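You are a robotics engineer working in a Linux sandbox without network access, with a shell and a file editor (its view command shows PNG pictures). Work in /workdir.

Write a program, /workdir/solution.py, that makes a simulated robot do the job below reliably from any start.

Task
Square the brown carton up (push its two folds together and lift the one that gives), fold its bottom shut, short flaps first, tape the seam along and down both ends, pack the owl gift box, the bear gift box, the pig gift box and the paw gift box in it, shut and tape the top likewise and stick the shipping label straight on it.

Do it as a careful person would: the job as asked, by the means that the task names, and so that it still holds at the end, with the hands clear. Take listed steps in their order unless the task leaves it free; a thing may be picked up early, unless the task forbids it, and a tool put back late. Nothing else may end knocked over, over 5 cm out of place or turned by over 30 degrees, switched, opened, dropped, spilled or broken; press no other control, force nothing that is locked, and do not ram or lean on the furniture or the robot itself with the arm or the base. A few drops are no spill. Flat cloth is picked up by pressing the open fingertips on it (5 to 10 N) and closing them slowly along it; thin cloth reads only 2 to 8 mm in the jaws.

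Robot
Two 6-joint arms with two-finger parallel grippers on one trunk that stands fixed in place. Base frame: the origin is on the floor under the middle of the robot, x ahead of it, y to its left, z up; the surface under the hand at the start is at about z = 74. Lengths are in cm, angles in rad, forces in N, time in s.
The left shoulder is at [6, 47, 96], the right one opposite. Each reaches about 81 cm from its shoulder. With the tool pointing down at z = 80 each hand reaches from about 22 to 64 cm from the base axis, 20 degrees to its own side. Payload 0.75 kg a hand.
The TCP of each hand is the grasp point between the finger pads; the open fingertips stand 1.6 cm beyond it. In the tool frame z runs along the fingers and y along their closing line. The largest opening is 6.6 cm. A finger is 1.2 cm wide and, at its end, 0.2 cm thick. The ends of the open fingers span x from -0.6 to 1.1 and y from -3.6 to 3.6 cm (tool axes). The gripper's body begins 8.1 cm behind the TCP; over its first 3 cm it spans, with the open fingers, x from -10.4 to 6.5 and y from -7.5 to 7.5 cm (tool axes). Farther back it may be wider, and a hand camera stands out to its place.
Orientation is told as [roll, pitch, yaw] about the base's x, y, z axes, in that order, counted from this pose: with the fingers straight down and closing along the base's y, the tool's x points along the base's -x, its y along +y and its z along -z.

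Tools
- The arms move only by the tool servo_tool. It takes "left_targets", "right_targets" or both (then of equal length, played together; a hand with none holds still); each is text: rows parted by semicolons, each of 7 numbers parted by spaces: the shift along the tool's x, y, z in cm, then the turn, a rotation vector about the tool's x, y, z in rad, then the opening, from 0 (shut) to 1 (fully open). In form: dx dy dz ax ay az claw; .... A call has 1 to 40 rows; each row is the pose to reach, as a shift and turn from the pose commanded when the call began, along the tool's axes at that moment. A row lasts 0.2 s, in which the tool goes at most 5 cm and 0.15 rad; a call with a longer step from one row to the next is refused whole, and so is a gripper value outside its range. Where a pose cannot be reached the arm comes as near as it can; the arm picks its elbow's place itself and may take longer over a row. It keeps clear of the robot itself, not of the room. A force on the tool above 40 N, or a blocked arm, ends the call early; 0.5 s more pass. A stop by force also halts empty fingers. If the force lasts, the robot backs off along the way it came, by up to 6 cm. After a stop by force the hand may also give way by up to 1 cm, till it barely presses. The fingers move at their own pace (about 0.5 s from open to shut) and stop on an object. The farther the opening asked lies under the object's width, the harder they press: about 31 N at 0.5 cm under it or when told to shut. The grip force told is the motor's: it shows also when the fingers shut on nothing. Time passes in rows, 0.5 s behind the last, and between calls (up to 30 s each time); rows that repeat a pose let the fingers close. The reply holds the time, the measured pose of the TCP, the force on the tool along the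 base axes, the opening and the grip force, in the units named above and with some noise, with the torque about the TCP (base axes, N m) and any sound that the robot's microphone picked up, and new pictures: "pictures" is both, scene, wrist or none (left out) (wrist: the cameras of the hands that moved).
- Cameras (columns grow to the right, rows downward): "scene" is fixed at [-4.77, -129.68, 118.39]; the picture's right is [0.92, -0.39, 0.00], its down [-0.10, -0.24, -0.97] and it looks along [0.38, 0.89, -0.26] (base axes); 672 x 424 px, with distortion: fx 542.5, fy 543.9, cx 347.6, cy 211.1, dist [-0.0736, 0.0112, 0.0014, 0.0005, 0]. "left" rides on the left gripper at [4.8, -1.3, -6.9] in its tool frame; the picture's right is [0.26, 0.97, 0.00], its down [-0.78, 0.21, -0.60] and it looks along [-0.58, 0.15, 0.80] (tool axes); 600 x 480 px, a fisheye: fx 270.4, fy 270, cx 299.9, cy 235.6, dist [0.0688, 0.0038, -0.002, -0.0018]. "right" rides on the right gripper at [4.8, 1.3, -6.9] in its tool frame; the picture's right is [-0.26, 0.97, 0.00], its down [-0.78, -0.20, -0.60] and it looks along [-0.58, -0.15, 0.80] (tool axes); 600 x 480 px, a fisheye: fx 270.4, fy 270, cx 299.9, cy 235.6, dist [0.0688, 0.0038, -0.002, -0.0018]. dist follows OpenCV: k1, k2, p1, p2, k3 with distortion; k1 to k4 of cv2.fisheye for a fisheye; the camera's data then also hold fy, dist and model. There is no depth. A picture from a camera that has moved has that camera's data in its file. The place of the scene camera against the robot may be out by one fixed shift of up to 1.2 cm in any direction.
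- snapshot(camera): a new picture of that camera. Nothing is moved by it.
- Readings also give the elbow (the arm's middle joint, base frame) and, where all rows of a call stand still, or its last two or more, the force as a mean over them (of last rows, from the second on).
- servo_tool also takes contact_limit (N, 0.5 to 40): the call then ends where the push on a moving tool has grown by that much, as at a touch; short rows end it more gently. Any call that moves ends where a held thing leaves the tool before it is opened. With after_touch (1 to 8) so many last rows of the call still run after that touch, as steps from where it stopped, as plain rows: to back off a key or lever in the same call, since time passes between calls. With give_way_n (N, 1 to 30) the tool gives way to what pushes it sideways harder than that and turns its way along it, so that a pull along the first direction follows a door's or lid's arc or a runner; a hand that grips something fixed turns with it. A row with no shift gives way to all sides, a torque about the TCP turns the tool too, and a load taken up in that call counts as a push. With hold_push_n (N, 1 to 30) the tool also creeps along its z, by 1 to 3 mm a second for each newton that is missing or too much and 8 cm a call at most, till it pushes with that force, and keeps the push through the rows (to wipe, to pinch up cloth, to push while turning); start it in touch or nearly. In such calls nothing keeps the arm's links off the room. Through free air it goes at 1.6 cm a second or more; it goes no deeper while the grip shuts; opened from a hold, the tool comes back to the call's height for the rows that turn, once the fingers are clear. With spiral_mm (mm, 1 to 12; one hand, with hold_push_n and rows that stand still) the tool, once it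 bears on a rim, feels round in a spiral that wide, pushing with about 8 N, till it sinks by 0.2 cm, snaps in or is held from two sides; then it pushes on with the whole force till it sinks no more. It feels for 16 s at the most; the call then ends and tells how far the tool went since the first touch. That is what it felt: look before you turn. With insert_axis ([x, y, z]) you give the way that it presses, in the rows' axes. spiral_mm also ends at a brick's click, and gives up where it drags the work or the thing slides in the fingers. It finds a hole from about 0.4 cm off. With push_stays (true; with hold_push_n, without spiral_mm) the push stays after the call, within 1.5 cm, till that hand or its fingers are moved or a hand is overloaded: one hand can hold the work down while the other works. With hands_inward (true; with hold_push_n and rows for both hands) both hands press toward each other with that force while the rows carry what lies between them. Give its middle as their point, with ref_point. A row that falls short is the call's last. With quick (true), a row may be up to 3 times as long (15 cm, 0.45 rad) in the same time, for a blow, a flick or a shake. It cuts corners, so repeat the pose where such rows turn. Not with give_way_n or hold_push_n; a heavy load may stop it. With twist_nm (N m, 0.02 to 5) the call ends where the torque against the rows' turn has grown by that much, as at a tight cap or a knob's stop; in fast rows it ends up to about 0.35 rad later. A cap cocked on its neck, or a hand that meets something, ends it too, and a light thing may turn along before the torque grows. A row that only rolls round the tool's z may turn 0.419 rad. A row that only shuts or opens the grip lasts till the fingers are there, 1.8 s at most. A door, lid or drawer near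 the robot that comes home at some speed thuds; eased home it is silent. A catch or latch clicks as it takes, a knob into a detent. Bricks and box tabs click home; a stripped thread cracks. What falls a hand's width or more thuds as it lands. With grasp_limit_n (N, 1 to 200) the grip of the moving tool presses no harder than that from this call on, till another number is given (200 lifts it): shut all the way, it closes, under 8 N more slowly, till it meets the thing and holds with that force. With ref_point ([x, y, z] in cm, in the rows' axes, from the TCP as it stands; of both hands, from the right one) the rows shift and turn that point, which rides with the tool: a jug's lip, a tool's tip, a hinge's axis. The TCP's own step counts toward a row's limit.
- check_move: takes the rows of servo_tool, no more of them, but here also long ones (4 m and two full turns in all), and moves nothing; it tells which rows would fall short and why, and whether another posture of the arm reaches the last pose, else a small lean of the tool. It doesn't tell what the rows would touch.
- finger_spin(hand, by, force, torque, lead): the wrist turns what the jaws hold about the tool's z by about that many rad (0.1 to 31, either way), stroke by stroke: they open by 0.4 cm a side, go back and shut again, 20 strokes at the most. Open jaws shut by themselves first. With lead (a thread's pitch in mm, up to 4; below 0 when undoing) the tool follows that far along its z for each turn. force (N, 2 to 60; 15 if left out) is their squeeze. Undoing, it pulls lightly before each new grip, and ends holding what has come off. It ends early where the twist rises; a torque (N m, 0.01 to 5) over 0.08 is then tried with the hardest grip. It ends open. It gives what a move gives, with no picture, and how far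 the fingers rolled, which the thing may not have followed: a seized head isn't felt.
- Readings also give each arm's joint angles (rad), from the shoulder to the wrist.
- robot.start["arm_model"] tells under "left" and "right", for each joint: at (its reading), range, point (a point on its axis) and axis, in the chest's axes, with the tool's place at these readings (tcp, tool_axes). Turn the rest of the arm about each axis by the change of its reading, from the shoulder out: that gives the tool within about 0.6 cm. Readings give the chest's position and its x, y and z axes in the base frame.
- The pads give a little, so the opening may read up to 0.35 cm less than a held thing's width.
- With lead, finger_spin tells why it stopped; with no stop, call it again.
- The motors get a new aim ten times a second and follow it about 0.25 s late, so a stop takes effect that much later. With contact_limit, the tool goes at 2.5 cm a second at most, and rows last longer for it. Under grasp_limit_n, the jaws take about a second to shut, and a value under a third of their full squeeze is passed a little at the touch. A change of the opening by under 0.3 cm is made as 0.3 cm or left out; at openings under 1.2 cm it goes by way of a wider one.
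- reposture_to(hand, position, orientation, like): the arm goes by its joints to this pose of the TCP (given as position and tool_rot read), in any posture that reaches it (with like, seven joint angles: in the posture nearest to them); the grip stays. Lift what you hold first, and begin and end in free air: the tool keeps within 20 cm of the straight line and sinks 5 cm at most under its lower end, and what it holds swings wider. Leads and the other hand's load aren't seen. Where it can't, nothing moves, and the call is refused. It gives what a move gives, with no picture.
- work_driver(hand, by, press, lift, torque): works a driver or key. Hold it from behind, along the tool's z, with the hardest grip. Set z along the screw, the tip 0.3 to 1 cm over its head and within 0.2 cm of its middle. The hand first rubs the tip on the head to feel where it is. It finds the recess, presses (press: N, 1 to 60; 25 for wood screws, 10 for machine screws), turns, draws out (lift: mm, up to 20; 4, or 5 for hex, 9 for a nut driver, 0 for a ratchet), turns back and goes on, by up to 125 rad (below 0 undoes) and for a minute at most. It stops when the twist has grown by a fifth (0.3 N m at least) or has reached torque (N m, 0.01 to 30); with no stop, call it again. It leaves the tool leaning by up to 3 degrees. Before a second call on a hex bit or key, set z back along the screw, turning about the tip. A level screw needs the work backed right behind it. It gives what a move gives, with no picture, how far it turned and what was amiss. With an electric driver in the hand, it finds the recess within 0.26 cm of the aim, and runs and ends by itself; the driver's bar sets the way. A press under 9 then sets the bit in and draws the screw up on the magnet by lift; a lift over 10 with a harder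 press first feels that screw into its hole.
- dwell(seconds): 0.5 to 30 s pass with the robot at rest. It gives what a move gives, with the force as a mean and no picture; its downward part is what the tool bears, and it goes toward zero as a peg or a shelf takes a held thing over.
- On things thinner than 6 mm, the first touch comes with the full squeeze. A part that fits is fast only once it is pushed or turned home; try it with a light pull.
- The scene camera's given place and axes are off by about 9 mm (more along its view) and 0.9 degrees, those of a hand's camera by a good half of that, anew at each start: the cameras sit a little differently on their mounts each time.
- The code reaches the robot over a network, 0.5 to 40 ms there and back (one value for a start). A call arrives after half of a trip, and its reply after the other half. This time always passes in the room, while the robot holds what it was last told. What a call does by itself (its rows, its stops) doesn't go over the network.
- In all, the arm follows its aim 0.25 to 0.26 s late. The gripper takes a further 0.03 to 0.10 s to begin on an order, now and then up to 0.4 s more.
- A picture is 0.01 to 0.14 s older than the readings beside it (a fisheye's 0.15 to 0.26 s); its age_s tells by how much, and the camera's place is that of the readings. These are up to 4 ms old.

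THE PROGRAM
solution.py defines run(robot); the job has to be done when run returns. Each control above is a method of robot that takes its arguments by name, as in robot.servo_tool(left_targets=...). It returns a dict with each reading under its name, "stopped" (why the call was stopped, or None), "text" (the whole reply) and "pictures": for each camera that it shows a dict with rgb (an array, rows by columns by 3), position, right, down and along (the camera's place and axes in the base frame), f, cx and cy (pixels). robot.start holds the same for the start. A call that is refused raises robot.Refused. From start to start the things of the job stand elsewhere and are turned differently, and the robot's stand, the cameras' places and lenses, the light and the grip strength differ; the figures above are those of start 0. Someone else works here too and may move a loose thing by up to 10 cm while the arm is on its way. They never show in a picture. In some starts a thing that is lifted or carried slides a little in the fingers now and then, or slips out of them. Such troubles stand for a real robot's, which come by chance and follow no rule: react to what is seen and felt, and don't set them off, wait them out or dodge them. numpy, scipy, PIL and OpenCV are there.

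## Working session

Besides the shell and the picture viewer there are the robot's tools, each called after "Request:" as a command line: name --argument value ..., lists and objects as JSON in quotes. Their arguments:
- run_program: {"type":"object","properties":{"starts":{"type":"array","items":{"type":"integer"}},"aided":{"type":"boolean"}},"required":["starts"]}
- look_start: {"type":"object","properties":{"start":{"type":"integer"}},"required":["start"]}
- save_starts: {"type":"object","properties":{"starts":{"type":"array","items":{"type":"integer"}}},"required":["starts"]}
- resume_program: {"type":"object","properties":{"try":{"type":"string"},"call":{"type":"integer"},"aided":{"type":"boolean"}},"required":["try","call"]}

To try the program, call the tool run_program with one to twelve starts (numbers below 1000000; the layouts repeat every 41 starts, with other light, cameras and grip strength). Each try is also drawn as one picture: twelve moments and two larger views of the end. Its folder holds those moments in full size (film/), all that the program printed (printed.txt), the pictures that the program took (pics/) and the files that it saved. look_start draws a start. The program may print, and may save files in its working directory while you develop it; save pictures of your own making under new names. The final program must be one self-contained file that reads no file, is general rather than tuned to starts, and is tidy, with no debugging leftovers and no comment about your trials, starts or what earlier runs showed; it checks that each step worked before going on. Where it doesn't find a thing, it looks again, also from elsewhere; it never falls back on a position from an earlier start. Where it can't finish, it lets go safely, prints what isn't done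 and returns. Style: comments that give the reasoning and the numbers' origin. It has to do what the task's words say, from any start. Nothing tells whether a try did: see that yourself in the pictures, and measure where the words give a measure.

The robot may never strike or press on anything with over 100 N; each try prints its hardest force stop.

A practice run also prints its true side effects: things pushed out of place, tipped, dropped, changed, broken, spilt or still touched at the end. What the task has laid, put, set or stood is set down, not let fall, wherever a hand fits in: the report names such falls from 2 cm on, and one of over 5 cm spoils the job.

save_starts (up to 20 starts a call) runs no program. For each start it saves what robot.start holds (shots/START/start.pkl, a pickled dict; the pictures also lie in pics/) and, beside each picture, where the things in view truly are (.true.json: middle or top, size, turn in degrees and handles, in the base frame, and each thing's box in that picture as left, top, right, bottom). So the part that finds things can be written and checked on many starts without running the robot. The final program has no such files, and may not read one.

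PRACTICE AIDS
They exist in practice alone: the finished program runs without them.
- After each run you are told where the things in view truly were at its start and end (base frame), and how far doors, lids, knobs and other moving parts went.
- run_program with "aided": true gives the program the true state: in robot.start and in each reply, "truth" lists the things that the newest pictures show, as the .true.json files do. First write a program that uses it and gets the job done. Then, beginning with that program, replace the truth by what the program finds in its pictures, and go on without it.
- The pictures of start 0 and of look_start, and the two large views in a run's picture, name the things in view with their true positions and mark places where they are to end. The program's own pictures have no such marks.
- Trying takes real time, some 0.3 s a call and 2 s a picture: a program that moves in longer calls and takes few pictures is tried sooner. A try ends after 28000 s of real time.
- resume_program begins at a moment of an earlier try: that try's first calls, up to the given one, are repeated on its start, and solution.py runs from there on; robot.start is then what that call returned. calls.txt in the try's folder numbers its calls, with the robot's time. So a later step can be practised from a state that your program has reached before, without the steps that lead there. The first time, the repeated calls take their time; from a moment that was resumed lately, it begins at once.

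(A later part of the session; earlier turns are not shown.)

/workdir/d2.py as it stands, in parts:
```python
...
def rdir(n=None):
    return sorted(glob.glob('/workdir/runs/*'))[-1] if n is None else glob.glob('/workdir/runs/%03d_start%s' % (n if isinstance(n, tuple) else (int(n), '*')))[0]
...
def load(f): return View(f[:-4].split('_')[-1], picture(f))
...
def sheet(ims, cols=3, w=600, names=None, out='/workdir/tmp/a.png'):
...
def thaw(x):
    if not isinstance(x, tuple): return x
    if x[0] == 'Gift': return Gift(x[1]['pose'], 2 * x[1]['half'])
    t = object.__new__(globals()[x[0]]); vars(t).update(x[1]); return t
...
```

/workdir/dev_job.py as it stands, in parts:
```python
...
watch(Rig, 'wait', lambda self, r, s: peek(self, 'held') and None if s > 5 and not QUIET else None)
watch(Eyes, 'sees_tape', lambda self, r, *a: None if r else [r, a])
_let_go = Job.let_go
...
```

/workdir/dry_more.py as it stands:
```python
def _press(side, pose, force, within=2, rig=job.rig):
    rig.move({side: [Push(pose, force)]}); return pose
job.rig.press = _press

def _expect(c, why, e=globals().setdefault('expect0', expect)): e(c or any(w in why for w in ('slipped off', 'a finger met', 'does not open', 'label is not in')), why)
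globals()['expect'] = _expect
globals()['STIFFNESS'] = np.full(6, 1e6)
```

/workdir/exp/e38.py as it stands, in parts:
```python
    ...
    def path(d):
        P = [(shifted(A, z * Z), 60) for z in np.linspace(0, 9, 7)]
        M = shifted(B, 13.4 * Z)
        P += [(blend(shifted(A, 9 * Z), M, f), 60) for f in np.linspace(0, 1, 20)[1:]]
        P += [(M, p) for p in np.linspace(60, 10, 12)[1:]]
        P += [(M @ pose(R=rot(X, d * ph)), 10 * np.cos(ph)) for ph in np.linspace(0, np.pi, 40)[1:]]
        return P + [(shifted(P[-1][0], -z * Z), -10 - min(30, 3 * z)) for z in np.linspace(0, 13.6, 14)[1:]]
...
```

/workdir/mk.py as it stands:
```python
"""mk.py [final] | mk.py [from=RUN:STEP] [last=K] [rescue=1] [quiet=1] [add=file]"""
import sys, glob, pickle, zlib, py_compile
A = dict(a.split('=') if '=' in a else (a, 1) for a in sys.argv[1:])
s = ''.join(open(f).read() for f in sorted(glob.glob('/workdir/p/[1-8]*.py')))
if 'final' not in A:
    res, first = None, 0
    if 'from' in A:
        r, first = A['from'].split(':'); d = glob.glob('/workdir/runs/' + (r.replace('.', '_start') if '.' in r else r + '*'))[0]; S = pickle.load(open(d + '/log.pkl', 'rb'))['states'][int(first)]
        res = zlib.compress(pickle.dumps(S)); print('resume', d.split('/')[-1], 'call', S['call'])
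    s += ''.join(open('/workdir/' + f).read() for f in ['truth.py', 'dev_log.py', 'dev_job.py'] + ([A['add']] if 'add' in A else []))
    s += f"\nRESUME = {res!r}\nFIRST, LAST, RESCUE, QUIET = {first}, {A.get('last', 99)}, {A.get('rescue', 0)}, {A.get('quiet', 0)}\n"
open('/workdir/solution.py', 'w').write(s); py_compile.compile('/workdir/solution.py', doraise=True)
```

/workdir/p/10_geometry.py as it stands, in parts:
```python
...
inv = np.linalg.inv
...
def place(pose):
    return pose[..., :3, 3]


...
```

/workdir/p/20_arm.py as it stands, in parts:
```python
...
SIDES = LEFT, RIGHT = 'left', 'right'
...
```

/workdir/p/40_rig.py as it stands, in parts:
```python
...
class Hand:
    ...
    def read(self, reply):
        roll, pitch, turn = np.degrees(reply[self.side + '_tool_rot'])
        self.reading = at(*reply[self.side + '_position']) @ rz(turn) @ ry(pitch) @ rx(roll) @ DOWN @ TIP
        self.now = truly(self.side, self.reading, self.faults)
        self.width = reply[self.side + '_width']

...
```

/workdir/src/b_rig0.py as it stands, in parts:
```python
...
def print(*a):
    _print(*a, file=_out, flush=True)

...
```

```bash
cd /workdir && export OMP_NUM_THREADS=1 OPENBLAS_NUM_THREADS=1 && sed -i 's/None if r else \[r, a\]/None if r == 1 else [r, a]/' dev_job.py && cat > tmp/q1.py <<'E'
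exec(open('d2.py').read())
def tr(r,t0,t1,F=np.eye(4)):
    L=pickle.load(open(rdir(r)+'/log.pkl','rb')); R=F[:3,:3].T
    for rep,h in L['calls']:
        if t0<=rep['t']<=t1: print(rep['t'],*[x for s in SIDES for x in ('|',place(inv(F)@h[s][0]).round(1),(R@place(h[s][1]-h[s][0])).round(1),(R@h[s][2]).round(),-(R@rep[s+'_wrist_force']).round())],rep.get('heard') or '')
    return L
tr((102,10),296,324)
L=pickle.load(open(rdir((102,15))+'/log.pkl','rb')); tr((102,15),504,513,thaw(L['looks'][24]['after']).pose)
E
python3 tmp/q1.py; grep -A4 "== 3" runs/095_start77/out.txt | head -8 | cut -c1-260; grep -n "^def plan_bend" -B14 -A42 p/70_plans.py | cut -d- -f2-
```

```text
298.2 | [33.5 -2.3 82. ] [ 0.1  0.5 -0.4] [0. 0. 0.] [ 2. -3. -1.] | [ 32.8 -44.7  82.1] [ 0.1  0.5 -0. ] [0. 0. 0.] [-0. -0. -2.] 
299.3 | [33.5 -2.3 82. ] [ 0.2  0.4 -0.4] [0. 0. 0.] [ 1. -2. -1.] | [ 32.8 -44.7  82.1] [ 0.1  0.5 -0. ] [0. 0. 0.] [ 1.  0. -1.] 
301.6 | [33.7 -2.5 75.5] [ 0.2  0.1 -0.2] [0. 0. 0.] [ 1. -2. -1.] | [ 32.8 -44.7  82.1] [ 0.1  0.5 -0. ] [0. 0. 0.] [-0.  0. -2.] 
303.3 | [33.7 -2.5 71.5] [ 0.2 -0.1  2.6] [0. 0. 0.] [-1.  1. -4.] | [ 32.8 -44.7  82.1] [ 0.   0.5 -0.1] [0. 0. 0.] [-0. -0. -0.] 
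305.2 | [33.9 -2.6 74.1] [ 0. -0.  0.] [0. 0. 0.] [-0. -0. -4.] | [ 33.2 -44.9  75.6] [0.4 0.1 0.3] [0. 0. 0.] [ 1.  1. -2.] 
307.0 | [33.9 -2.6 74.1] [-0.  0. -0.] [0. 0. 0.] [ 2. -4. -6.] | [ 33.2 -44.9  71.6] [0.2 0.1 2.5] [0. 0. 0.] [ 1. -0. -6.] 
309.0 | [33.9 -2.6 74.1] [-0.  0.  0.] [0. 0. 0.] [ 3. -4. -5.] | [ 33.2 -44.   74.8] [ 0.  -0.1 -0.1] [0. 0. 0.] [-2.  0.  1.] 
310.7 | [33.9 -2.6 74.1] [-0.  0.  0.] [0. 0. 0.] [ 3. -4. -5.] | [ 33.2 -44.   74.8] [ 0.2 -0.   0. ] [0. 0. 0.] [-1.  0.  1.] 
313.2 | [33.7 -4.4 74.1] [ 0.1  0.  -0. ] [ 0.  0. -8.] [  5.  -5. -13.] | [ 33.2 -42.7  74.8] [ 0.1 -0.2  0. ] [0. 0. 0.] [-2.  1.  2.] 
317.8 | [33.7 -4.4 74.1] [ 0.9  0.5 -0. ] [-0. -7. -8.] [  1. -15. -12.] | [ 33.2 -42.6  75.7] [-0.3  0.7  0.7] [ 0. 15. -1.] [ 0. 17.  0.] 
321.1 | [33.7 -4.4 74.1] [1.2 0.7 0. ] [-0. -4. -8.] [ 1. -2. -6.] | [ 33.2 -40.6  82.3] [-0.7  0.4 -0. ] [ 0. 11. -3.] [ 1.  4. -2.] 
323.1 | [34.9 -3.7 74.1] [ 0. -0.  0.] [0. 0. 0.] [ 1. -2. -4.] | [ 32.5 -40.1  82.2] [0. 0. 0.] [0. 0. 0.] [ 1.  3. -1.] 
510.1 | [ 8.7 -2.3 -4.3] [-2.9 -2.5  7. ] [ 3.  0. -3.] [-5.  2. -1.] | [-8.4  0.3 -4.3] [-0.5 -1.1  3.9] [-3. -0. -3.] [ 3. -2. -1.] 
512.1 | [ 5.8 -4.7  2.7] [-0.  0.  0.] [0. 0. 0.] [-6.  1. -0.] | [-8.9 -0.8 -0.4] [-0. -0. -0.] [0. 0. 0.] [ 2. -1. -2.] 
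  258 == 3 square the carton up
  280 #13 BAD carton rs 1.14 err [-0.8  0.1  0.   0.8]
  339    square/l 0.5 other x=0 lean=40 swin=0 roll=90
  376 STOP stopped in row 20 (right hand): the force on the tool passed its limit at 40 N (the readings are from after the stop); the commanded pose is now the m
  376 TROUBLE stopped in row 20 (right hand): the force on the tool passed its limit at 40 N (the readings are from after the stop); the commanded pose is now the measured one < square_up:2208 raise_walls:2187 move:770 send:738
  384 == 3 square the carton up
  389 #20 see carton rs 0.78 err [-0.5  0.4 -0.1 -0.7] [ 0 -1  0 -2  0] true [ 29.5 -12.9  82.4 -93.4] [-5  0  0  1  0]
  389 == 4 stand it up
        stages = np.linspace(max(flap, other), angle, 4)
    elif min(flap, other) > 45 or abs(flap - other) < 15:
        stages = np.linspace(min(flap, other, 50), angle, 4)
    else:
        stages = (min(flap, 50), 90, 90, angle) if flap > other else (flap, flap, 90, angle)
    angles = np.interp(np.linspace(0, 3, 10), range(4), stages)
    radii = np.interp(angles * np.sign(angle), (-45, 0, 45, 90, 130), (7, 6.3, 6.3, 5.3, 4.8))
    ends = vec(FLAP, radii[0]) * sin(angles[0])
    beside = ends.min() - 2.7 if angle > 0 else ends.max() + 2.9
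    above = max(FLAP * cos(flap) + 3, FLAP * cos(other) + 3, 7)
    return at(np.r_[beside, beside, radii * sin(angles)], 0,
              np.r_[above, radii[0] * cos(angles[0]), radii * cos(angles)])


233:def plan_bend(scene, carton, pair, angle):
    """Both hands at once push opposite flaps, so that the light carton stays where it is."""
    # Past 90 degrees a finger that leans more would bear on the rim.
    lean = 10 if angle < 0 else 42 if angle <= 90 else 0
    o = options(lean=lean + vec(0, -12, 8), tilt=(0, -15, 15, -28, 28, -40, 40), roll=ALL_ROUND, y=(0, -2, 2))
    cost = ((o.lean - lean) / 15) ** 2 + (o.tilt / 35) ** 2 + (o.roll % 90) / 200 + (o.y / 2) ** 2
    hands = at(0, o.y) @ pointing(0, o.lean, o.roll, o.tilt)
    panels = [block for i, block in enumerate(carton.blocks()) if i not in pair]
    blocks = scene.blocks('carton') + worked_on(panels, 3)
    creases = carton.pose @ carton.creases
    leftness = norm(place(creases) - SHOULDER[RIGHT]) - norm(place(creases) - SHOULDER[LEFT])
    pair = sorted(pair, key=lambda flap: -leftness[flap])
    return best_pair(*(
        scene.ranked(side, creases[flaps[0]] @ flap_way(*carton.flaps[flaps], angle) @ hands, 0,
                     blocks, o, cost, enough=1.5, count=50)
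        for side, flaps in zip(SIDES, (pair, pair[::-1]))))


def plan_slide(scene, carton, goal, side=RIGHT, beside=NOTHING):
    """One flap is pinched down to its crease, and the carton is led over the table by it."""
    standing = [i for i in range(4) if abs(carton.flaps[i]) < 55]
    expect(standing, 'no flap stands up to lead the carton by')
    o = options(flap=standing, roll=(90, -90), tilt=(0, -15, 15), short=(0.8, 2.5))
    flap = o.flap.astype(int)
    share = vec(0, 0, 0.25, 0.5, 0.75, 1, 1)
    track = (at(*np.outer(place(goal.pose) - place(carton.pose), share)) @ carton.pose
             @ rz(share * wrap(yaw(goal.pose) - yaw(carton.pose), 180)))
    creases = track @ carton.creases[flap] @ ry(carton.flaps[flap])
    paths = creases @ at(z=o.short + vec(10, 0, 0, 0, 0, 0, 10)) @ pointing(0, 0, o.roll, o.tilt)
    cost = (o.tilt / 20) ** 2 + o.short / 2 + (carton.flaps[flap] / 40) ** 2
    edge = Block(creases @ at(z=FLAP / 2 - 1.5), vec(0.2, WIDTH, FLAP / 2), 9)
    return scene.best(side, paths, 0.6, scene.blocks('carton') + [edge], o, cost, beside=beside)


# ---- Taping

# The nose-heavy gun may swivel in the fingers until its handle rests against the palm. So the
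# hand takes it leaning most of that way, and the carton is taped where both leans are in reach.
GUN_HANG, GUN_STOP = 43, 60


def gun_grip(hang):
    """The hand in the gun's frame: at the front of the handle, which is nearest to its balance,
```

```bash
cd /workdir && export OMP_NUM_THREADS=1 OPENBLAS_NUM_THREADS=1 && grep -n "sees_tape" dry.py | cut -c1-200; timeout 400 python3 dry.py "[24,27]" 0.0 2>&1 | tail -8 | cut -c1-200; python3 mk.py final && cp -r p p_bak14 && wc solution.py
```

```text
32:    job.eyes.survey = survey; job.eyes.glance = lambda *a, **k: True; job.eyes.grip_on = lambda side, *c, **k: job.rig.hands[side].load.grip; job.eyes.sees_paint = lambda *a: False; job.eyes.sees_t
24l cpu75: 
27lF cpu79: 
  2599  16507 131322 solution.py
```

Request:
run_program --starts '[40,65,66,68,69,70,71,72]'

```text
start 40: the program ran to its end; ended at 1620 s after 707 calls; force stops 0; side effects: none; picture: runs/106_start40/film.png
truly, at the start (base frame, cm): brown carton middle [46.5, -18.0, 74.2], turned -90.0 degrees; owl gift box middle [48.5, 0.1, 76.1], turned 36.0 degrees; brown carton inside top [42.0, -18.0, 82.3], turned -90.0 degrees; bear gift box middle [35.3, 22.2, 75.6], turned 155.0 degrees; pig gift box middle [59.0, -3.7, 75.7], turned -180.0 degrees; paw gift box middle [31.9, 3.2, 75.4], turned 14.0 degrees; shipping label middle [58.5, 6.5, 81.5], turned -90.0 degrees; brown carton back bottom flap middle [37.4, -34.0, 75.1], turned to 0.0 degrees (shut 90.0, open 0.0); brown carton front bottom flap middle [37.4, -18.0, 74.2], turned to 0.0 degrees (shut 90.0, open 0.0); brown carton back wall middle [46.5, -34.0, 75.1], turned to 178.0 degrees (shut 90.0, open 0.0); brown carton left bottom flap middle [37.8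, -15.0, 74.8], turned to 0.0 degrees (shut 90.0, open 0.0); brown carton right bottom flap middle [37.7, -37.0, 74.5], turned to -0.0 degrees (shut 90.0, open 0.0); brown carton left wall middle [46.5, -15.0, 74.8], turned to 2.0 degrees (shut 90.0, open 0.0); brown carton right wall middle [46.5, -37.0, 74.5], turned to 2.0 degrees (shut 90.0, open 0.0); brown carton back top flap middle [55.6, -34.0, 75.1], turned to 0.0 degrees (shut 90.0, open 0.0); brown carton front top flap middle [55.6, -18.0, 74.2], turned to 0.0 degrees (shut 90.0, open 0.0)
truly, at the end (base frame, cm): brown carton middle [32.7, -19.2, 79.2], turned 135.0 degrees; shipping label middle [41.2, -10.7, 84.4], turned -134.0 degrees; brown carton front top flap middle [35.6, -16.4, 84.3], turned to 90.6 degrees (shut 90.0, open 0.0); little owl middle [36.5, 46.0, 75.9], turned -90.0 degrees; brown carton left top flap middle [43.6, -18.5, 83.3], turned to 99.1 degrees (shut 90.0, open 0.0); picket fence middle [44.5, 47.5, 75.9], turned -90.0 degrees; brown carton left wall middle [46.4, -21.4, 79.2], turned to 90.4 degrees (shut 90.0, open 0.0); brown carton back top flap middle [41.5, -10.6, 84.3], turned to 90.8 degrees (shut 90.0, open 0.0); brown carton right top flap middle [33.4, -8.5, 83.4], turned to 97.1 degrees (shut 90.0, open 0.0); picket fence middle [52.0, 46.0, 75.9], turned -90.0 degrees; brown carton right wall middle [30.6, -5.6, 79.2], turned to 90.4 degrees (shut 90.0, open 0.0); red tape gun middle [50.6, -61.1, 76.9], turned 13.0 degrees
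truly, parts that move: brown carton back bottom flap turns from 90 (shut) to 0 (open) degrees: 0 at the start, -33.7 to 90.5 on the way, 90.2 at the end; brown carton front bottom flap turns from 90 (shut) to 0 (open) degrees: 0 at the start, -42.2 to 90.6 on the way, 90 at the end; brown carton back wall turns from 90 (shut) to 0 (open) degrees: 178 at the start, 45 to 178 on the way, 89.6 at the end; brown carton left bottom flap turns from 90 (shut) to 0 (open) degrees: 0 at the start, 0 to 152.1 on the way, 89.8 at the end; brown carton right bottom flap turns from 90 (shut) to 0 (open) degrees: -0 at the start, -0 to 151.4 on the way, 89.8 at the end; brown carton left wall turns from 90 (shut) to 0 (open) degrees: 2 at the start, 2 to 135 on the way, 90.4 at the end; brown carton right wall turns from 90 (shut) to 0 (open) degrees: 2 at the start, 2 to 135 on the way, 90.4 at the end; brown carton back top flap turns from 90 (shut) to 0 (open) degrees: 0 at the start, -73.9 to 90.8 on the way, 90.8 at the end
Done.

start 65: the program ran to its end; ended at 1435 s after 655 calls; force stops 0; side effects: none; picture: runs/106_start65/film.png
truly, at the start (base frame, cm): brown carton middle [40.9, -14.5, 74.2], turned -81.0 degrees; owl gift box middle [34.3, 24.4, 76.1], turned -123.0 degrees; brown carton inside top [36.5, -15.2, 82.3], turned -81.0 degrees; bear gift box middle [30.4, 11.9, 75.6], turned -159.0 degrees; pig gift box middle [43.6, 4.5, 75.7], turned -134.0 degrees; paw gift box middle [33.9, 3.5, 75.4], turned -180.0 degrees; shipping label middle [57.7, 11.9, 81.5], turned -120.0 degrees; brown carton left bottom flap middle [31.8, -12.9, 74.8], turned to 0.0 degrees (shut 90.0, open 0.0); brown carton front bottom flap middle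 [31.9, -16.0, 74.2], turned to 0.0 degrees (shut 90.0, open 0.0); brown carton left wall middle [40.4, -11.5, 74.8], turned to 2.0 degrees (shut 90.0, open 0.0); brown carton left top flap middle [49.0, -10.1, 74.8], turned to 0.0 degrees (shut 90.0, open 0.0); brown carton back bottom flap middle [34.4, -31.8, 75.1], turned to 0.0 degrees (shut 90.0, open 0.0); brown carton front top flap middle [49.9, -13.1, 74.2], turned to 0.0 degrees (shut 90.0, open 0.0); brown carton back wall middle [43.4, -30.3, 75.1], turned to 178.0 degrees (shut 90.0, open 0.0); brown carton right bottom flap middle [35.3, -34.7, 74.5], turned to -0.0 degrees (shut 90.0, open 0.0); brown carton right wall middle [43.9, -33.3, 74.5], turned to 2.0 degrees (shut 90.0, open 0.0)
truly, at the end (base frame, cm): brown carton middle [31.1, -16.1, 79.2], turned 141.0 degrees; shipping label middle [38.3, -6.8, 84.5], turned -127.0 degrees; little owl middle [31.5, 51.0, 75.9], turned -90.0 degrees; brown carton front top flap middle [33.6, -12.9, 84.3], turned to 90.4 degrees (shut 90.0, open 0.0); brown carton left top flap middle [41.5, -14.1, 83.5], turned to 95.5 degrees (shut 90.0, open 0.0); picket fence middle [39.5, 52.5, 75.9], turned -90.0 degrees; picket fence middle [47.0, 51.0, 75.9], turned -90.0 degrees; brown carton left wall middle [44.8, -16.5, 79.2], turned to 88.2 degrees (shut 90.0, open 0.0); red tape gun middle [48.6, -54.5, 76.9], turned 9.0 degrees; brown carton back top flap middle [38.4, -6.2, 84.3], turned to 90.5 degrees (shut 90.0, open 0.0); brown carton right top flap middle [30.5, -5.0, 83.5], turned to 96.2 degrees (shut 90.0, open 0.0)
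truly, parts that move: brown carton left bottom flap turns from 90 (shut) to 0 (open) degrees: 0 at the start, 0 to 158.3 on the way, 93 at the end; brown carton front bottom flap turns from 90 (shut) to 0 (open) degrees: 0 at the start, -45.7 to 90.5 on the way, 90.1 at the end; brown carton left wall turns from 90 (shut) to 0 (open) degrees: 2 at the start, 2 to 135 on the way, 88.2 at the end; brown carton left top flap turns from 90 (shut) to 0 (open) degrees: 0 at the start, -37.2 to 156.7 on the way, 95.5 at the end; brown carton back bottom flap turns from 90 (shut) to 0 (open) degrees: 0 at the start, -37.9 to 90.5 on the way, 90.2 at the end; brown carton front top flap turns from 90 (shut) to 0 (open) degrees: 0 at the start, -77.4 to 90.5 on the way, 90.4 at the end; brown carton back wall turns from 90 (shut) to 0 (open) degrees: 178 at the start, 45 to 178 on the way, 91.8 at the end; brown carton right bottom flap turns from 90 (shut) to 0 (open) degrees: -0 at the start, -0 to 150.8 on the way, 89.9 at the end
Done.

start 66: the program ran to its end; ended at 1512 s after 672 calls; force stops 0; side effects: none; picture: runs/106_start66/film.png
truly, at the start (base frame, cm): brown carton middle [46.5, -18.0, 74.2], turned -90.0 degrees; owl gift box middle [42.5, 14.7, 76.1], turned 77.0 degrees; brown carton inside top [42.0, -18.0, 82.3], turned -90.0 degrees; bear gift box middle [32.9, 19.3, 75.6], turned -41.0 degrees; pig gift box middle [49.7, -1.1, 75.7], turned -38.0 degrees; paw gift box middle [36.0, -1.8, 75.4], turned 170.0 degrees; shipping label middle [58.5, 6.5, 81.5], turned -90.0 degrees; brown carton left bottom flap middle [37.8, -15.0, 74.8], turned to 0.0 degrees (shut 90.0, open 0.0); brown carton front bottom flap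 middle [37.4, -18.0, 74.2], turned to 0.0 degrees (shut 90.0, open 0.0); label feeder middle [61.1, 6.5, 77.7], turned -90.0 degrees; brown carton left wall middle [46.5, -15.0, 74.8], turned to 2.0 degrees (shut 90.0, open 0.0); brown carton back bottom flap middle [37.4, -34.0, 75.1], turned to 0.0 degrees (shut 90.0, open 0.0); brown carton right bottom flap middle [37.7, -37.0, 74.5], turned to -0.0 degrees (shut 90.0, open 0.0); brown carton back wall middle [46.5, -34.0, 75.1], turned to 178.0 degrees (shut 90.0, open 0.0); brown carton left top flap middle [55.2, -15.0, 74.8], turned to 0.0 degrees (shut 90.0, open 0.0); brown carton right wall middle [46.5, -37.0, 74.5], turned to 2.0 degrees (shut 90.0, open 0.0)
truly, at the end (base frame, cm): brown carton middle [32.0, -16.7, 79.2], turned 143.0 degrees; shipping label middle [38.7, -7.2, 84.4], turned -125.0 degrees; little owl middle [36.5, 46.0, 75.9], turned -90.0 degrees; brown carton front top flap middle [34.4, -13.4, 84.2], turned to 90.9 degrees (shut 90.0, open 0.0); brown carton left top flap middle [42.6, -14.4, 83.2], turned to 100.2 degrees (shut 90.0, open 0.0); picket fence middle [44.5, 47.5, 75.9], turned -90.0 degrees; brown carton left wall middle [45.8, -16.7, 79.2], turned to 89.8 degrees (shut 90.0, open 0.0); picket fence middle [52.0, 46.0, 75.9], turned -90.0 degrees; brown carton back top flap middle [39.3, -6.8, 84.2], turned to 90.9 degrees (shut 90.0, open 0.0); brown carton right top flap middle [31.1, -5.8, 83.2], turned to 100.8 degrees (shut 90.0, open 0.0); red tape gun middle [50.7, -61.3, 76.9], turned 14.0 degrees; cottage roof middle [56.0, 60.5, 78.3], turned -90.0 degrees
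truly, parts that move: brown carton left bottom flap turns from 90 (shut) to 0 (open) degrees: 0 at the start, 0 to 156.7 on the way, 92.2 at the end; brown carton front bottom flap turns from 90 (shut) to 0 (open) degrees: 0 at the start, -49.3 to 90.8 on the way, 90.2 at the end; brown carton left wall turns from 90 (shut) to 0 (open) degrees: 2 at the start, 2 to 135 on the way, 89.8 at the end; brown carton back bottom flap turns from 90 (shut) to 0 (open) degrees: 0 at the start, -35.9 to 90.9 on the way, 90.2 at the end; brown carton right bottom flap turns from 90 (shut) to 0 (open) degrees: -0 at the start, -0 to 153.3 on the way, 92.4 at the end; brown carton back wall turns from 90 (shut) to 0 (open) degrees: 178 at the start, 45 to 178 on the way, 90.2 at the end; brown carton left top flap turns from 90 (shut) to 0 (open) degrees: 0 at the start, -45.6 to 157.6 on the way, 100.2 at the end; brown carton right wall turns from 90 (shut) to 0 (open) degrees: 2 at the start, 2 to 135 on the way, 89.8 at the end
Done.

start 68: the program ran to its end; ended at 1556 s after 710 calls; force stops 1, the hardest at 44 N; side effects: none; picture: runs/106_start68/film.png
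truly, at the start (base frame, cm): brown carton middle [41.6, -9.3, 74.2], turned -90.0 degrees; owl gift box middle [44.1, 17.6, 76.1], turned -79.0 degrees; brown carton inside top [37.1, -9.2, 82.3], turned -90.0 degrees; bear gift box middle [33.9, 24.2, 75.6], turned -177.0 degrees; pig gift box middle [44.3, 7.2, 75.7], turned 15.0 degrees; paw gift box middle [35.2, 15.5, 75.4], turned 32.0 degrees; shipping label middle [55.5, 12.1, 81.5], turned -96.0 degrees; label feeder middle [58.1, 11.8, 77.7], turned -96.0 degrees; brown carton left wall middle [41.6, -6.2, 74.8], turned to 2.0 degrees (shut 90.0, open 0.0); brown carton left bottom flap middle [32.9, -6.2, 74.8], turned to 0.0 degrees (shut 90.0, open 0.0); brown carton front bottom flap middle [32.5, -9.2, 74.2], turned to 0.0 degrees (shut 90.0, open 0.0); brown carton left top flap middle [50.4, -6.3, 74.8], turned to 0.0 degrees (shut 90.0, open 0.0); brown carton front top flap middle [50.7, -9.3, 74.2], turned to 0.0 degrees (shut 90.0, open 0.0); brown carton back bottom flap middle [32.3, -25.2, 75.1], turned to 0.0 degrees (shut 90.0, open 0.0); brown carton right bottom flap middle [32.7, -28.2, 74.5], turned to -0.0 degrees (shut 90.0, open 0.0); brown carton back wall middle [41.5, -25.2, 75.1], turned to 178.0 degrees (shut 90.0, open 0.0)
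truly, at the end (base frame, cm): brown carton middle [32.3, -15.8, 79.2], turned 142.0 degrees; shipping label middle [39.3, -6.4, 84.5], turned -128.0 degrees; brown carton front top flap middle [34.8, -12.6, 84.3], turned to 90.4 degrees (shut 90.0, open 0.0); brown carton left top flap middle [42.7, -13.6, 83.5], turned to 95.4 degrees (shut 90.0, open 0.0); little owl middle [36.5, 56.0, 75.9], turned -90.0 degrees; brown carton left wall middle [45.9, -16.0, 79.2], turned to 87.7 degrees (shut 90.0, open 0.0); picket fence middle [44.5, 57.5, 75.9], turned -90.0 degrees; brown carton back top flap middle [39.4, -5.7, 84.3], turned to 90.4 degrees (shut 90.0, open 0.0); red tape gun middle [49.3, -53.8, 76.9], turned 2.0 degrees; brown carton right top flap middle [31.5, -4.7, 83.4], turned to 97.2 degrees (shut 90.0, open 0.0); picket fence middle [52.0, 56.0, 75.9], turned -90.0 degrees
truly, parts that move: brown carton left wall turns from 90 (shut) to 0 (open) degrees: 2 at the start, 2 to 135 on the way, 87.7 at the end; brown carton left bottom flap turns from 90 (shut) to 0 (open) degrees: 0 at the start, 0 to 151.3 on the way, 89.7 at the end; brown carton front bottom flap turns from 90 (shut) to 0 (open) degrees: 0 at the start, -50.4 to 90.4 on the way, 90 at the end; brown carton left top flap turns from 90 (shut) to 0 (open) degrees: 0 at the start, -44.7 to 156.3 on the way, 95.4 at the end; brown carton front top flap turns from 90 (shut) to 0 (open) degrees: 0 at the start, -80.1 to 90.5 on the way, 90.4 at the end; brown carton back bottom flap turns from 90 (shut) to 0 (open) degrees: 0 at the start, -35.7 to 90.4 on the way, 90 at the end; brown carton right bottom flap turns from 90 (shut) to 0 (open) degrees: -0 at the start, -0 to 148.2 on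 the way, 89.8 at the end; brown carton back wall turns from 90 (shut) to 0 (open) degrees: 178 at the start, 45 to 178 on the way, 92.3 at the end
Could not fold the short bottom flaps: stopped in row 26 (right hand): the force on the tool passed its limit at 44 N (the readings are from after the stop); the commanded pose is now the measured one
Done.

start 69: the program ran to its end; ended at 1440 s after 655 calls; force stops 0; side effects: none; picture: runs/106_start69/film.png
truly, at the start (base frame, cm): brown carton middle [43.8, -10.4, 74.2], turned -110.0 degrees; owl gift box middle [43.1, 17.6, 76.1], turned 10.0 degrees; brown carton inside top [39.6, -8.9, 82.3], turned -110.0 degrees; bear gift box middle [31.6, 28.3, 75.6], turned 98.0 degrees; pig gift box middle [44.5, 8.7, 75.7], turned 106.0 degrees; paw gift box middle [31.5, 17.3, 75.4], turned -74.0 degrees; shipping label middle [54.7, 16.1, 81.5], turned -98.0 degrees; brown carton back bottom flap middle [29.9, -22.4, 75.1], turned to 0.0 degrees (shut 90.0, open 0.0); brown carton front bottom flap middle [35.2, -7.3, 74.2], turned to 0.0 degrees (shut 90.0, open 0.0); brown carton left bottom flap middle [36.6, -4.6, 74.8], turned to 0.0 degrees (shut 90.0, open 0.0); brown carton back wall middle [38.5, -25.4, 75.1], turned to 178.0 degrees (shut 90.0, open 0.0); brown carton left wall middle [44.8, -7.5, 74.8], turned to 2.0 degrees (shut 90.0, open 0.0); brown carton right bottom flap middle [29.2, -25.4, 74.5], turned to -0.0 degrees (shut 90.0, open 0.0); brown carton left top flap middle [53.1, -10.5, 74.8], turned to 0.0 degrees (shut 90.0, open 0.0); brown carton back top flap middle [47.1, -28.5, 75.1], turned to 0.0 degrees (shut 90.0, open 0.0); brown carton front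 top flap middle [52.4, -13.4, 74.2], turned to 0.0 degrees (shut 90.0, open 0.0)
truly, at the end (base frame, cm): brown carton middle [31.6, -16.4, 79.2], turned 142.0 degrees; shipping label middle [38.5, -6.7, 84.5], turned -127.0 degrees; brown carton front top flap middle [34.1, -13.2, 84.3], turned to 90.4 degrees (shut 90.0, open 0.0); picket fence middle [39.5, 57.5, 75.9], turned -90.0 degrees; red tape gun middle [52.6, -42.3, 76.9], turned 19.0 degrees; brown carton back top flap middle [38.7, -6.4, 84.3], turned to 90.5 degrees (shut 90.0, open 0.0); brown carton right top flap middle [30.8, -5.3, 83.4], turned to 97.4 degrees (shut 90.0, open 0.0)
truly, parts that move: brown carton back bottom flap turns from 90 (shut) to 0 (open) degrees: 0 at the start, -35.2 to 90.4 on the way, 90 at the end; brown carton front bottom flap turns from 90 (shut) to 0 (open) degrees: 0 at the start, -37.4 to 90.4 on the way, 90 at the end; brown carton left bottom flap turns from 90 (shut) to 0 (open) degrees: 0 at the start, 0 to 149.9 on the way, 89.7 at the end; brown carton back wall turns from 90 (shut) to 0 (open) degrees: 178 at the start, 45 to 178 on the way, 91.7 at the end; brown carton left wall turns from 90 (shut) to 0 (open) degrees: 2 at the start, 2 to 135 on the way, 88.3 at the end; brown carton right bottom flap turns from 90 (shut) to 0 (open) degrees: -0 at the start, -0 to 151.1 on the way, 89.8 at the end; brown carton left top flap turns from 90 (shut) to 0 (open) degrees: 0 at the start, -42.4 to 156.9 on the way, 95.7 at the end; brown carton back top flap turns from 90 (shut) to 0 (open) degrees: 0 at the start, -78.2 to 90.6 on the way, 90.5 at the end
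Done.

start 70: the program ran to its end; ended at 178 s after 91 calls; force stops 0; side effects: none; picture: runs/106_start70/film.png
truly, at the start (base frame, cm): owl gift box middle [45.0, 12.1, 76.1], turned 97.0 degrees; brown carton inside top [46.3, -18.4, 82.3], turned -91.0 degrees; bear gift box middle [33.8, 18.9, 75.6], turned 46.0 degrees; pig gift box middle [44.3, -0.7, 75.7], turned -83.0 degrees; paw gift box middle [35.7, -1.1, 75.4], turned -113.0 degrees; shipping label middle [55.1, 4.2, 81.5], turned -76.0 degrees; brown carton front bottom flap middle [41.6, -18.3, 74.2], turned to 0.0 degrees (shut 90.0, open 0.0); brown carton left bottom flap middle [42.1, -15.3, 74.8], turned to 0.0 degrees (shut 90.0, open 0.0); brown carton back bottom flap middle [41.4, -34.3, 75.1], turned to 0.0 degrees (shut 90.0, open 0.0); brown carton right bottom flap middle [41.8, -37.3, 74.5], turned to -0.0 degrees (shut 90.0, open 0.0); brown carton left wall middle [50.8, -15.4, 74.8], turned to 2.0 degrees (shut 90.0, open 0.0); brown carton back wall middle [50.5, -34.4, 75.1], turned to 178.0 degrees (shut 90.0, open 0.0); label feeder middle [57.6, 4.8, 77.7], turned -76.0 degrees; brown carton right wall middle [50.5, -37.5, 74.5], turned to 2.0 degrees (shut 90.0, open 0.0); brown carton left top flap middle [59.5, -15.6, 74.8], turned to 0.0 degrees (shut 90.0, open 0.0); brown carton front top flap middle [59.9, -18.6, 74.2], turned to 0.0 degrees (shut 90.0, open 0.0)
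truly, at the end (base frame, cm): brown carton middle [50.8, -18.4, 74.2], turned -91.0 degrees; owl gift box middle [45.0, 12.1, 76.1], turned 97.0 degrees; brown carton inside top [46.3, -18.4, 82.3], turned -91.0 degrees; bear gift box middle [33.8, 18.9, 75.6], turned 46.0 degrees; pig gift box middle [44.3, -0.7, 75.7], turned -83.0 degrees; paw gift box middle [35.7, -1.1, 75.4], turned -113.0 degrees; shipping label middle [55.1, 4.2, 81.5], turned -76.0 degrees; little owl middle [36.5, 46.0, 75.9], turned -90.0 degrees; brown carton back bottom flap middle [41.4, -34.3, 75.1], turned to 0.0 degrees (shut 90.0, open 0.0); brown carton right bottom flap middle [41.8, -37.3, 74.5], turned to -0.0 degrees (shut 90.0, open 0.0); picket fence middle [44.5, 47.5, 75.9], turned -90.0 degrees; brown carton back wall middle [50.5, -34.4, 75.1], turned to 178.0 degrees (shut 90.0, open 0.0); brown carton right wall middle [50.5, -37.5, 74.5], turned to 2.0 degrees (shut 90.0, open 0.0); picket fence middle [52.0, 46.0, 75.9], turned -90.0 degrees; brown carton front bottom flap middle [41.6, -18.3, 74.2], turned to 0.0 degrees (shut 90.0, open 0.0); brown carton left bottom flap middle [42.1, -15.3, 74.8], turned to 0.0 degrees (shut 90.0, open 0.0)
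truly, parts that move: brown carton front bottom flap turns from 90 (shut) to 0 (open) degrees: 0 at the start, 0 to 0 on the way, 0 at the end; brown carton left bottom flap turns from 90 (shut) to 0 (open) degrees: 0 at the start, 0 to 0 on the way, 0 at the end; brown carton back bottom flap turns from 90 (shut) to 0 (open) degrees: 0 at the start, 0 to 0 on the way, 0 at the end; brown carton right bottom flap turns from 90 (shut) to 0 (open) degrees: -0 at the start, -0 to -0 on the way, -0 at the end; brown carton left wall turns from 90 (shut) to 0 (open) degrees: 2 at the start, 2 to 2 on the way, 2 at the end; brown carton back wall turns from 90 (shut) to 0 (open) degrees: 178 at the start, 178 to 178 on the way, 178 at the end; brown carton right wall turns from 90 (shut) to 0 (open) degrees: 2 at the start, 2 to 2 on the way, 2 at the end; brown carton left top flap turns from 90 (shut) to 0 (open) degrees: 0 at the start, 0 to 0 on the way, 0 at the end
Could not lay the work out: there is no room for the carton on the table
Could not lay the work out: there is no room for the carton on the table
Could not lay the work out: there is no room for the carton on the table
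Could not lay the work out: there is no room for the carton on the table
Could not lay the work out: there is no room for the carton on the table
Could not lay the work out: there is no room for the carton on the table
Not done: lay the work out; make room; square the carton up; stand it up; fold the short bottom flaps; fold the long bottom flaps; tape the bottom; turn it over; open its top; pack the owl gift box; pack the pig gift box; pack the paw gift box; pack the bear gift box; fold the short top flaps; fold the long top flaps; tape the top; take the label; lay the label on; press the label down; put the gun back

start 71: the program ran to its end; ended at 1480 s after 685 calls; force stops 0; side effects: none; picture: runs/106_start71/film.png
truly, at the start (base frame, cm): brown carton middle [41.5, -15.5, 74.2], turned -75.0 degrees; owl gift box middle [37.2, 19.0, 76.1], turned -60.0 degrees; brown carton inside top [37.2, -16.7, 82.3], turned -75.0 degrees; bear gift box middle [29.5, 6.3, 75.6], turned -55.0 degrees; pig gift box middle [51.2, 16.8, 75.7], turned -146.0 degrees; paw gift box middle [41.2, 2.0, 75.4], turned 83.0 degrees; shipping label middle [57.5, -0.7, 81.5], turned -77.0 degrees; brown carton left bottom flap middle [32.3, -14.8, 74.8], turned to 0.0 degrees (shut 90.0, open 0.0); brown carton front bottom flap middle [32.7, -17.9, 74.2], turned to 0.0 degrees (shut 90.0, open 0.0); brown carton left wall middle [40.7, -12.6, 74.8], turned to 2.0 degrees (shut 90.0, open 0.0); brown carton back bottom flap middle [36.7, -33.3, 75.1], turned to 0.0 degrees (shut 90.0, open 0.0); brown carton back wall middle [45.6, -31.0, 75.1], turned to 178.0 degrees (shut 90.0, open 0.0); brown carton right bottom flap middle [37.9, -36.1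, 74.5], turned to -0.0 degrees (shut 90.0, open 0.0); brown carton left top flap middle [49.2, -10.4, 74.8], turned to 0.0 degrees (shut 90.0, open 0.0); brown carton front top flap middle [50.3, -13.2, 74.2], turned to 0.0 degrees (shut 90.0, open 0.0); brown carton right wall middle [46.3, -33.9, 74.5], turned to 2.0 degrees (shut 90.0, open 0.0)
truly, at the end (base frame, cm): brown carton middle [33.9, -29.6, 79.2], turned 141.0 degrees; shipping label middle [36.5, -26.4, 84.5], turned -128.0 degrees; brown carton front top flap middle [36.5, -26.4, 84.3], turned to 90.7 degrees (shut 90.0, open 0.0); brown carton left top flap middle [44.5, -27.7, 83.3], turned to 98.2 degrees (shut 90.0, open 0.0); brown carton right top flap middle [33.5, -18.6, 83.4], turned to 96.9 degrees (shut 90.0, open 0.0); brown carton back top flap middle [41.5, -19.9, 84.3], turned to 90.6 degrees (shut 90.0, open 0.0); little owl middle [31.5, 41.0, 75.9], turned -90.0 degrees; picket fence middle [39.5, 42.5, 75.9], turned -90.0 degrees; brown carton left wall middle [47.7, -30.2, 79.2], turned to 89.3 degrees (shut 90.0, open 0.0); brown carton right wall middle [30.3, -16.1, 79.2], turned to 89.3 degrees (shut 90.0, open 0.0); picket fence middle [47.0, 41.0, 75.9], turned -90.0 degrees; brown carton back wall middle [44.1, -16.7, 79.2], turned to 90.7 degrees (shut 90.0, open 0.0); cottage roof middle [51.0, 55.5, 78.3], turned -90.0 degrees
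truly, parts that move: brown carton left bottom flap turns from 90 (shut) to 0 (open) degrees: 0 at the start, 0 to 152.4 on the way, 89.7 at the end; brown carton front bottom flap turns from 90 (shut) to 0 (open) degrees: 0 at the start, -49.5 to 90.5 on the way, 90 at the end; brown carton left wall turns from 90 (shut) to 0 (open) degrees: 2 at the start, 2 to 135 on the way, 89.3 at the end; brown carton back bottom flap turns from 90 (shut) to 0 (open) degrees: 0 at the start, -34.1 to 90.6 on the way, 90 at the end; brown carton back wall turns from 90 (shut) to 0 (open) degrees: 178 at the start, 45 to 178 on the way, 90.7 at the end; brown carton right bottom flap turns from 90 (shut) to 0 (open) degrees: -0 at the start, -0 to 144.2 on the way, 89.9 at the end; brown carton left top flap turns from 90 (shut) to 0 (open) degrees: 0 at the start, -41.6 to 157.3 on the way, 98.2 at the end; brown carton front top flap turns from 90 (shut) to 0 (open) degrees: 0 at the start, -77.1 to 90.8 on the way, 90.7 at the end
Could not pack the paw gift box: the paw box is not under the hand
Done.

start 72: the program ran to its end; ended at 1538 s after 699 calls; force stops 0; side effects: none; picture: runs/106_start72/film.png
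truly, at the start (base frame, cm): brown carton middle [40.0, -11.7, 74.2], turned -98.0 degrees; owl gift box middle [37.0, 20.1, 76.1], turned -81.0 degrees; brown carton inside top [35.6, -11.1, 82.3], turned -98.0 degrees; bear gift box middle [36.5, 37.2, 75.6], turned -100.0 degrees; pig gift box middle [36.0, 6.2, 75.7], turned -76.0 degrees; paw gift box middle [29.2, 14.6, 75.4], turned -1.0 degrees; shipping label middle [49.6, 15.4, 81.5], turned -82.0 degrees; brown carton left bottom flap middle [31.8, -7.5, 74.8], turned to 0.0 degrees (shut 90.0, open 0.0); brown carton front bottom flap middle [30.9, -10.4, 74.2], turned to 0.0 degrees (shut 90.0, open 0.0); brown carton left wall middle [40.4, -8.7, 74.8], turned to 2.0 degrees (shut 90.0, open 0.0); brown carton back bottom flap middle [28.7, -26.2, 75.1], turned to 0.0 degrees (shut 90.0, open 0.0); brown carton back wall middle [37.7, -27.5, 75.1], turned to 178.0 degrees (shut 90.0, open 0.0); brown carton right bottom flap middle [28.7, -29.3, 74.5], turned to -0.0 degrees (shut 90.0, open 0.0); brown carton left top flap middle [49.1, -9.9, 74.8], turned to 0.0 degrees (shut 90.0, open 0.0); brown carton front top flap middle [49.0, -13.0, 74.2], turned to 0.0 degrees (shut 90.0, open 0.0); brown carton right wall middle [37.3, -30.5, 74.5], turned to 2.0 degrees (shut 90.0, open 0.0)
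truly, at the end (base frame, cm): brown carton middle [31.1, -17.4, 79.2], turned 144.0 degrees; shipping label middle [37.7, -7.5, 84.5], turned -127.0 degrees; brown carton front top flap middle [33.5, -14.1, 84.3], turned to 90.3 degrees (shut 90.0, open 0.0); brown carton left top flap middle [41.3, -15.0, 83.5], turned to 95.6 degrees (shut 90.0, open 0.0); little owl middle [31.5, 56.0, 75.9], turned -90.0 degrees; brown carton left wall middle [44.7, -17.2, 79.2], turned to 87.7 degrees (shut 90.0, open 0.0); picket fence middle [39.5, 57.5, 75.9], turned -90.0 degrees; red tape gun middle [47.6, -52.7, 76.9], turned 17.0 degrees; brown carton back top flap middle [37.9, -7.1, 84.3], turned to 90.4 degrees (shut 90.0, open 0.0); brown carton right top flap middle [30.0, -6.2, 83.5], turned to 96.3 degrees (shut 90.0, open 0.0); picket fence middle [47.0, 56.0, 75.9], turned -90.0 degrees; label feeder middle [52.2, 15.8, 77.7], turned -82.0 degrees; brown carton right wall middle [26.7, -4.0, 79.2], turned to 87.7 degrees (shut 90.0, open 0.0)
truly, parts that move: brown carton left bottom flap turns from 90 (shut) to 0 (open) degrees: 0 at the start, 0 to 158.4 on the way, 93.2 at the end; brown carton front bottom flap turns from 90 (shut) to 0 (open) degrees: 0 at the start, -50.3 to 90.6 on the way, 90 at the end; brown carton left wall turns from 90 (shut) to 0 (open) degrees: 2 at the start, 2 to 135 on the way, 87.7 at the end; brown carton back bottom flap turns from 90 (shut) to 0 (open) degrees: 0 at the start, -32.5 to 90.5 on the way, 90.1 at the end; brown carton back wall turns from 90 (shut) to 0 (open) degrees: 178 at the start, 45 to 178 on the way, 92.3 at the end; brown carton right bottom flap turns from 90 (shut) to 0 (open) degrees: -0 at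 the start, -0 to 151.4 on the way, 89.9 at the end; brown carton left top flap turns from 90 (shut) to 0 (open) degrees: 0 at the start, -43.9 to 156.7 on the way, 95.6 at the end; brown carton front top flap turns from 90 (shut) to 0 (open) degrees: 0 at the start, -77 to 90.4 on the way, 90.3 at the end
Could not make room: the owl box is not under the hand
Could not tape the bottom: stopped in row 5 (right hand): the held thing left the tool; the commanded pose is now the measured one
Could not tape the bottom: stopped in row 13 (right hand): the arm was blocked; the commanded pose is now the measured one
Done.
```

```bash
cd /workdir; for d in runs/106_*; do echo "-- $d"; cut -c1-150 $d/printed.txt | head -12; done
```

```text
-- runs/106_start40
Done.
-- runs/106_start65
Done.
-- runs/106_start66
Done.
-- runs/106_start68
Could not fold the short bottom flaps: stopped in row 26 (right hand): the force on the tool passed its limit at 44 N (the readings are from after the
Done.
-- runs/106_start69
Done.
-- runs/106_start70
Could not lay the work out: there is no room for the carton on the table
Could not lay the work out: there is no room for the carton on the table
Could not lay the work out: there is no room for the carton on the table
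Could not lay the work out: there is no room for the carton on the table
Could not lay the work out: there is no room for the carton on the table
Could not lay the work out: there is no room for the carton on the table
Not done: lay the work out; make room; square the carton up; stand it up; fold the short bottom flaps; fold the long bottom flaps; tape the bottom; tu
-- runs/106_start71
Could not pack the paw gift box: the paw box is not under the hand
Done.
-- runs/106_start72
Could not make room: the owl box is not under the hand
Could not tape the bottom: stopped in row 5 (right hand): the held thing left the tool; the commanded pose is now the measured one
Could not tape the bottom: stopped in row 13 (right hand): the arm was blocked; the commanded pose is now the measured one
Done.
```

```bash
cd /workdir && export OMP_NUM_THREADS=1 OPENBLAS_NUM_THREADS=1 && cp solution.py final_106.py && cat > tmp/fin.py <<'E'
"""fin.py RUN: for each try, the four tape-check pictures (cropped) and the last one"""
exec(open('d2.py').read())
ims=[];names=[]
for d in sorted(glob.glob('runs/%s_*'%sys.argv[1])):
    if 'Done.' not in open(d+'/printed.txt').read(): continue
    fs=sorted(glob.glob(d+'/pics/*.png'),key=lambda f:int(os.path.basename(f).split('_')[0]))
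    n=[int(os.path.basename(f).split('_')[0]) for f in fs]; c=[f[:-4].split('_')[-1] for f in fs]
    k=[i for i in range(2,len(fs)) if c[i]==c[i-2]!='scene' and c[i-1]=='scene' and n[i]-n[i-2]==2]
    pick=[fs[i] for i in (k if len(k)<=4 else k[:2]+k[-2:])]+[[f for f in fs if f.endswith('right.png')][-1]]
    if len(k)!=4: print(d,len(k),'tape looks')
    for f in pick:
        im=np.array(Image.open(f).convert('RGB'))[::-1,::-1]; ims.append(im[170:470,120:450]); names.append(d.split('start')[-1])
sheet(ims,10,165,names)
E
python3 tmp/fin.py 106; python3 mk.py last=1
```

```text
(no output)
```

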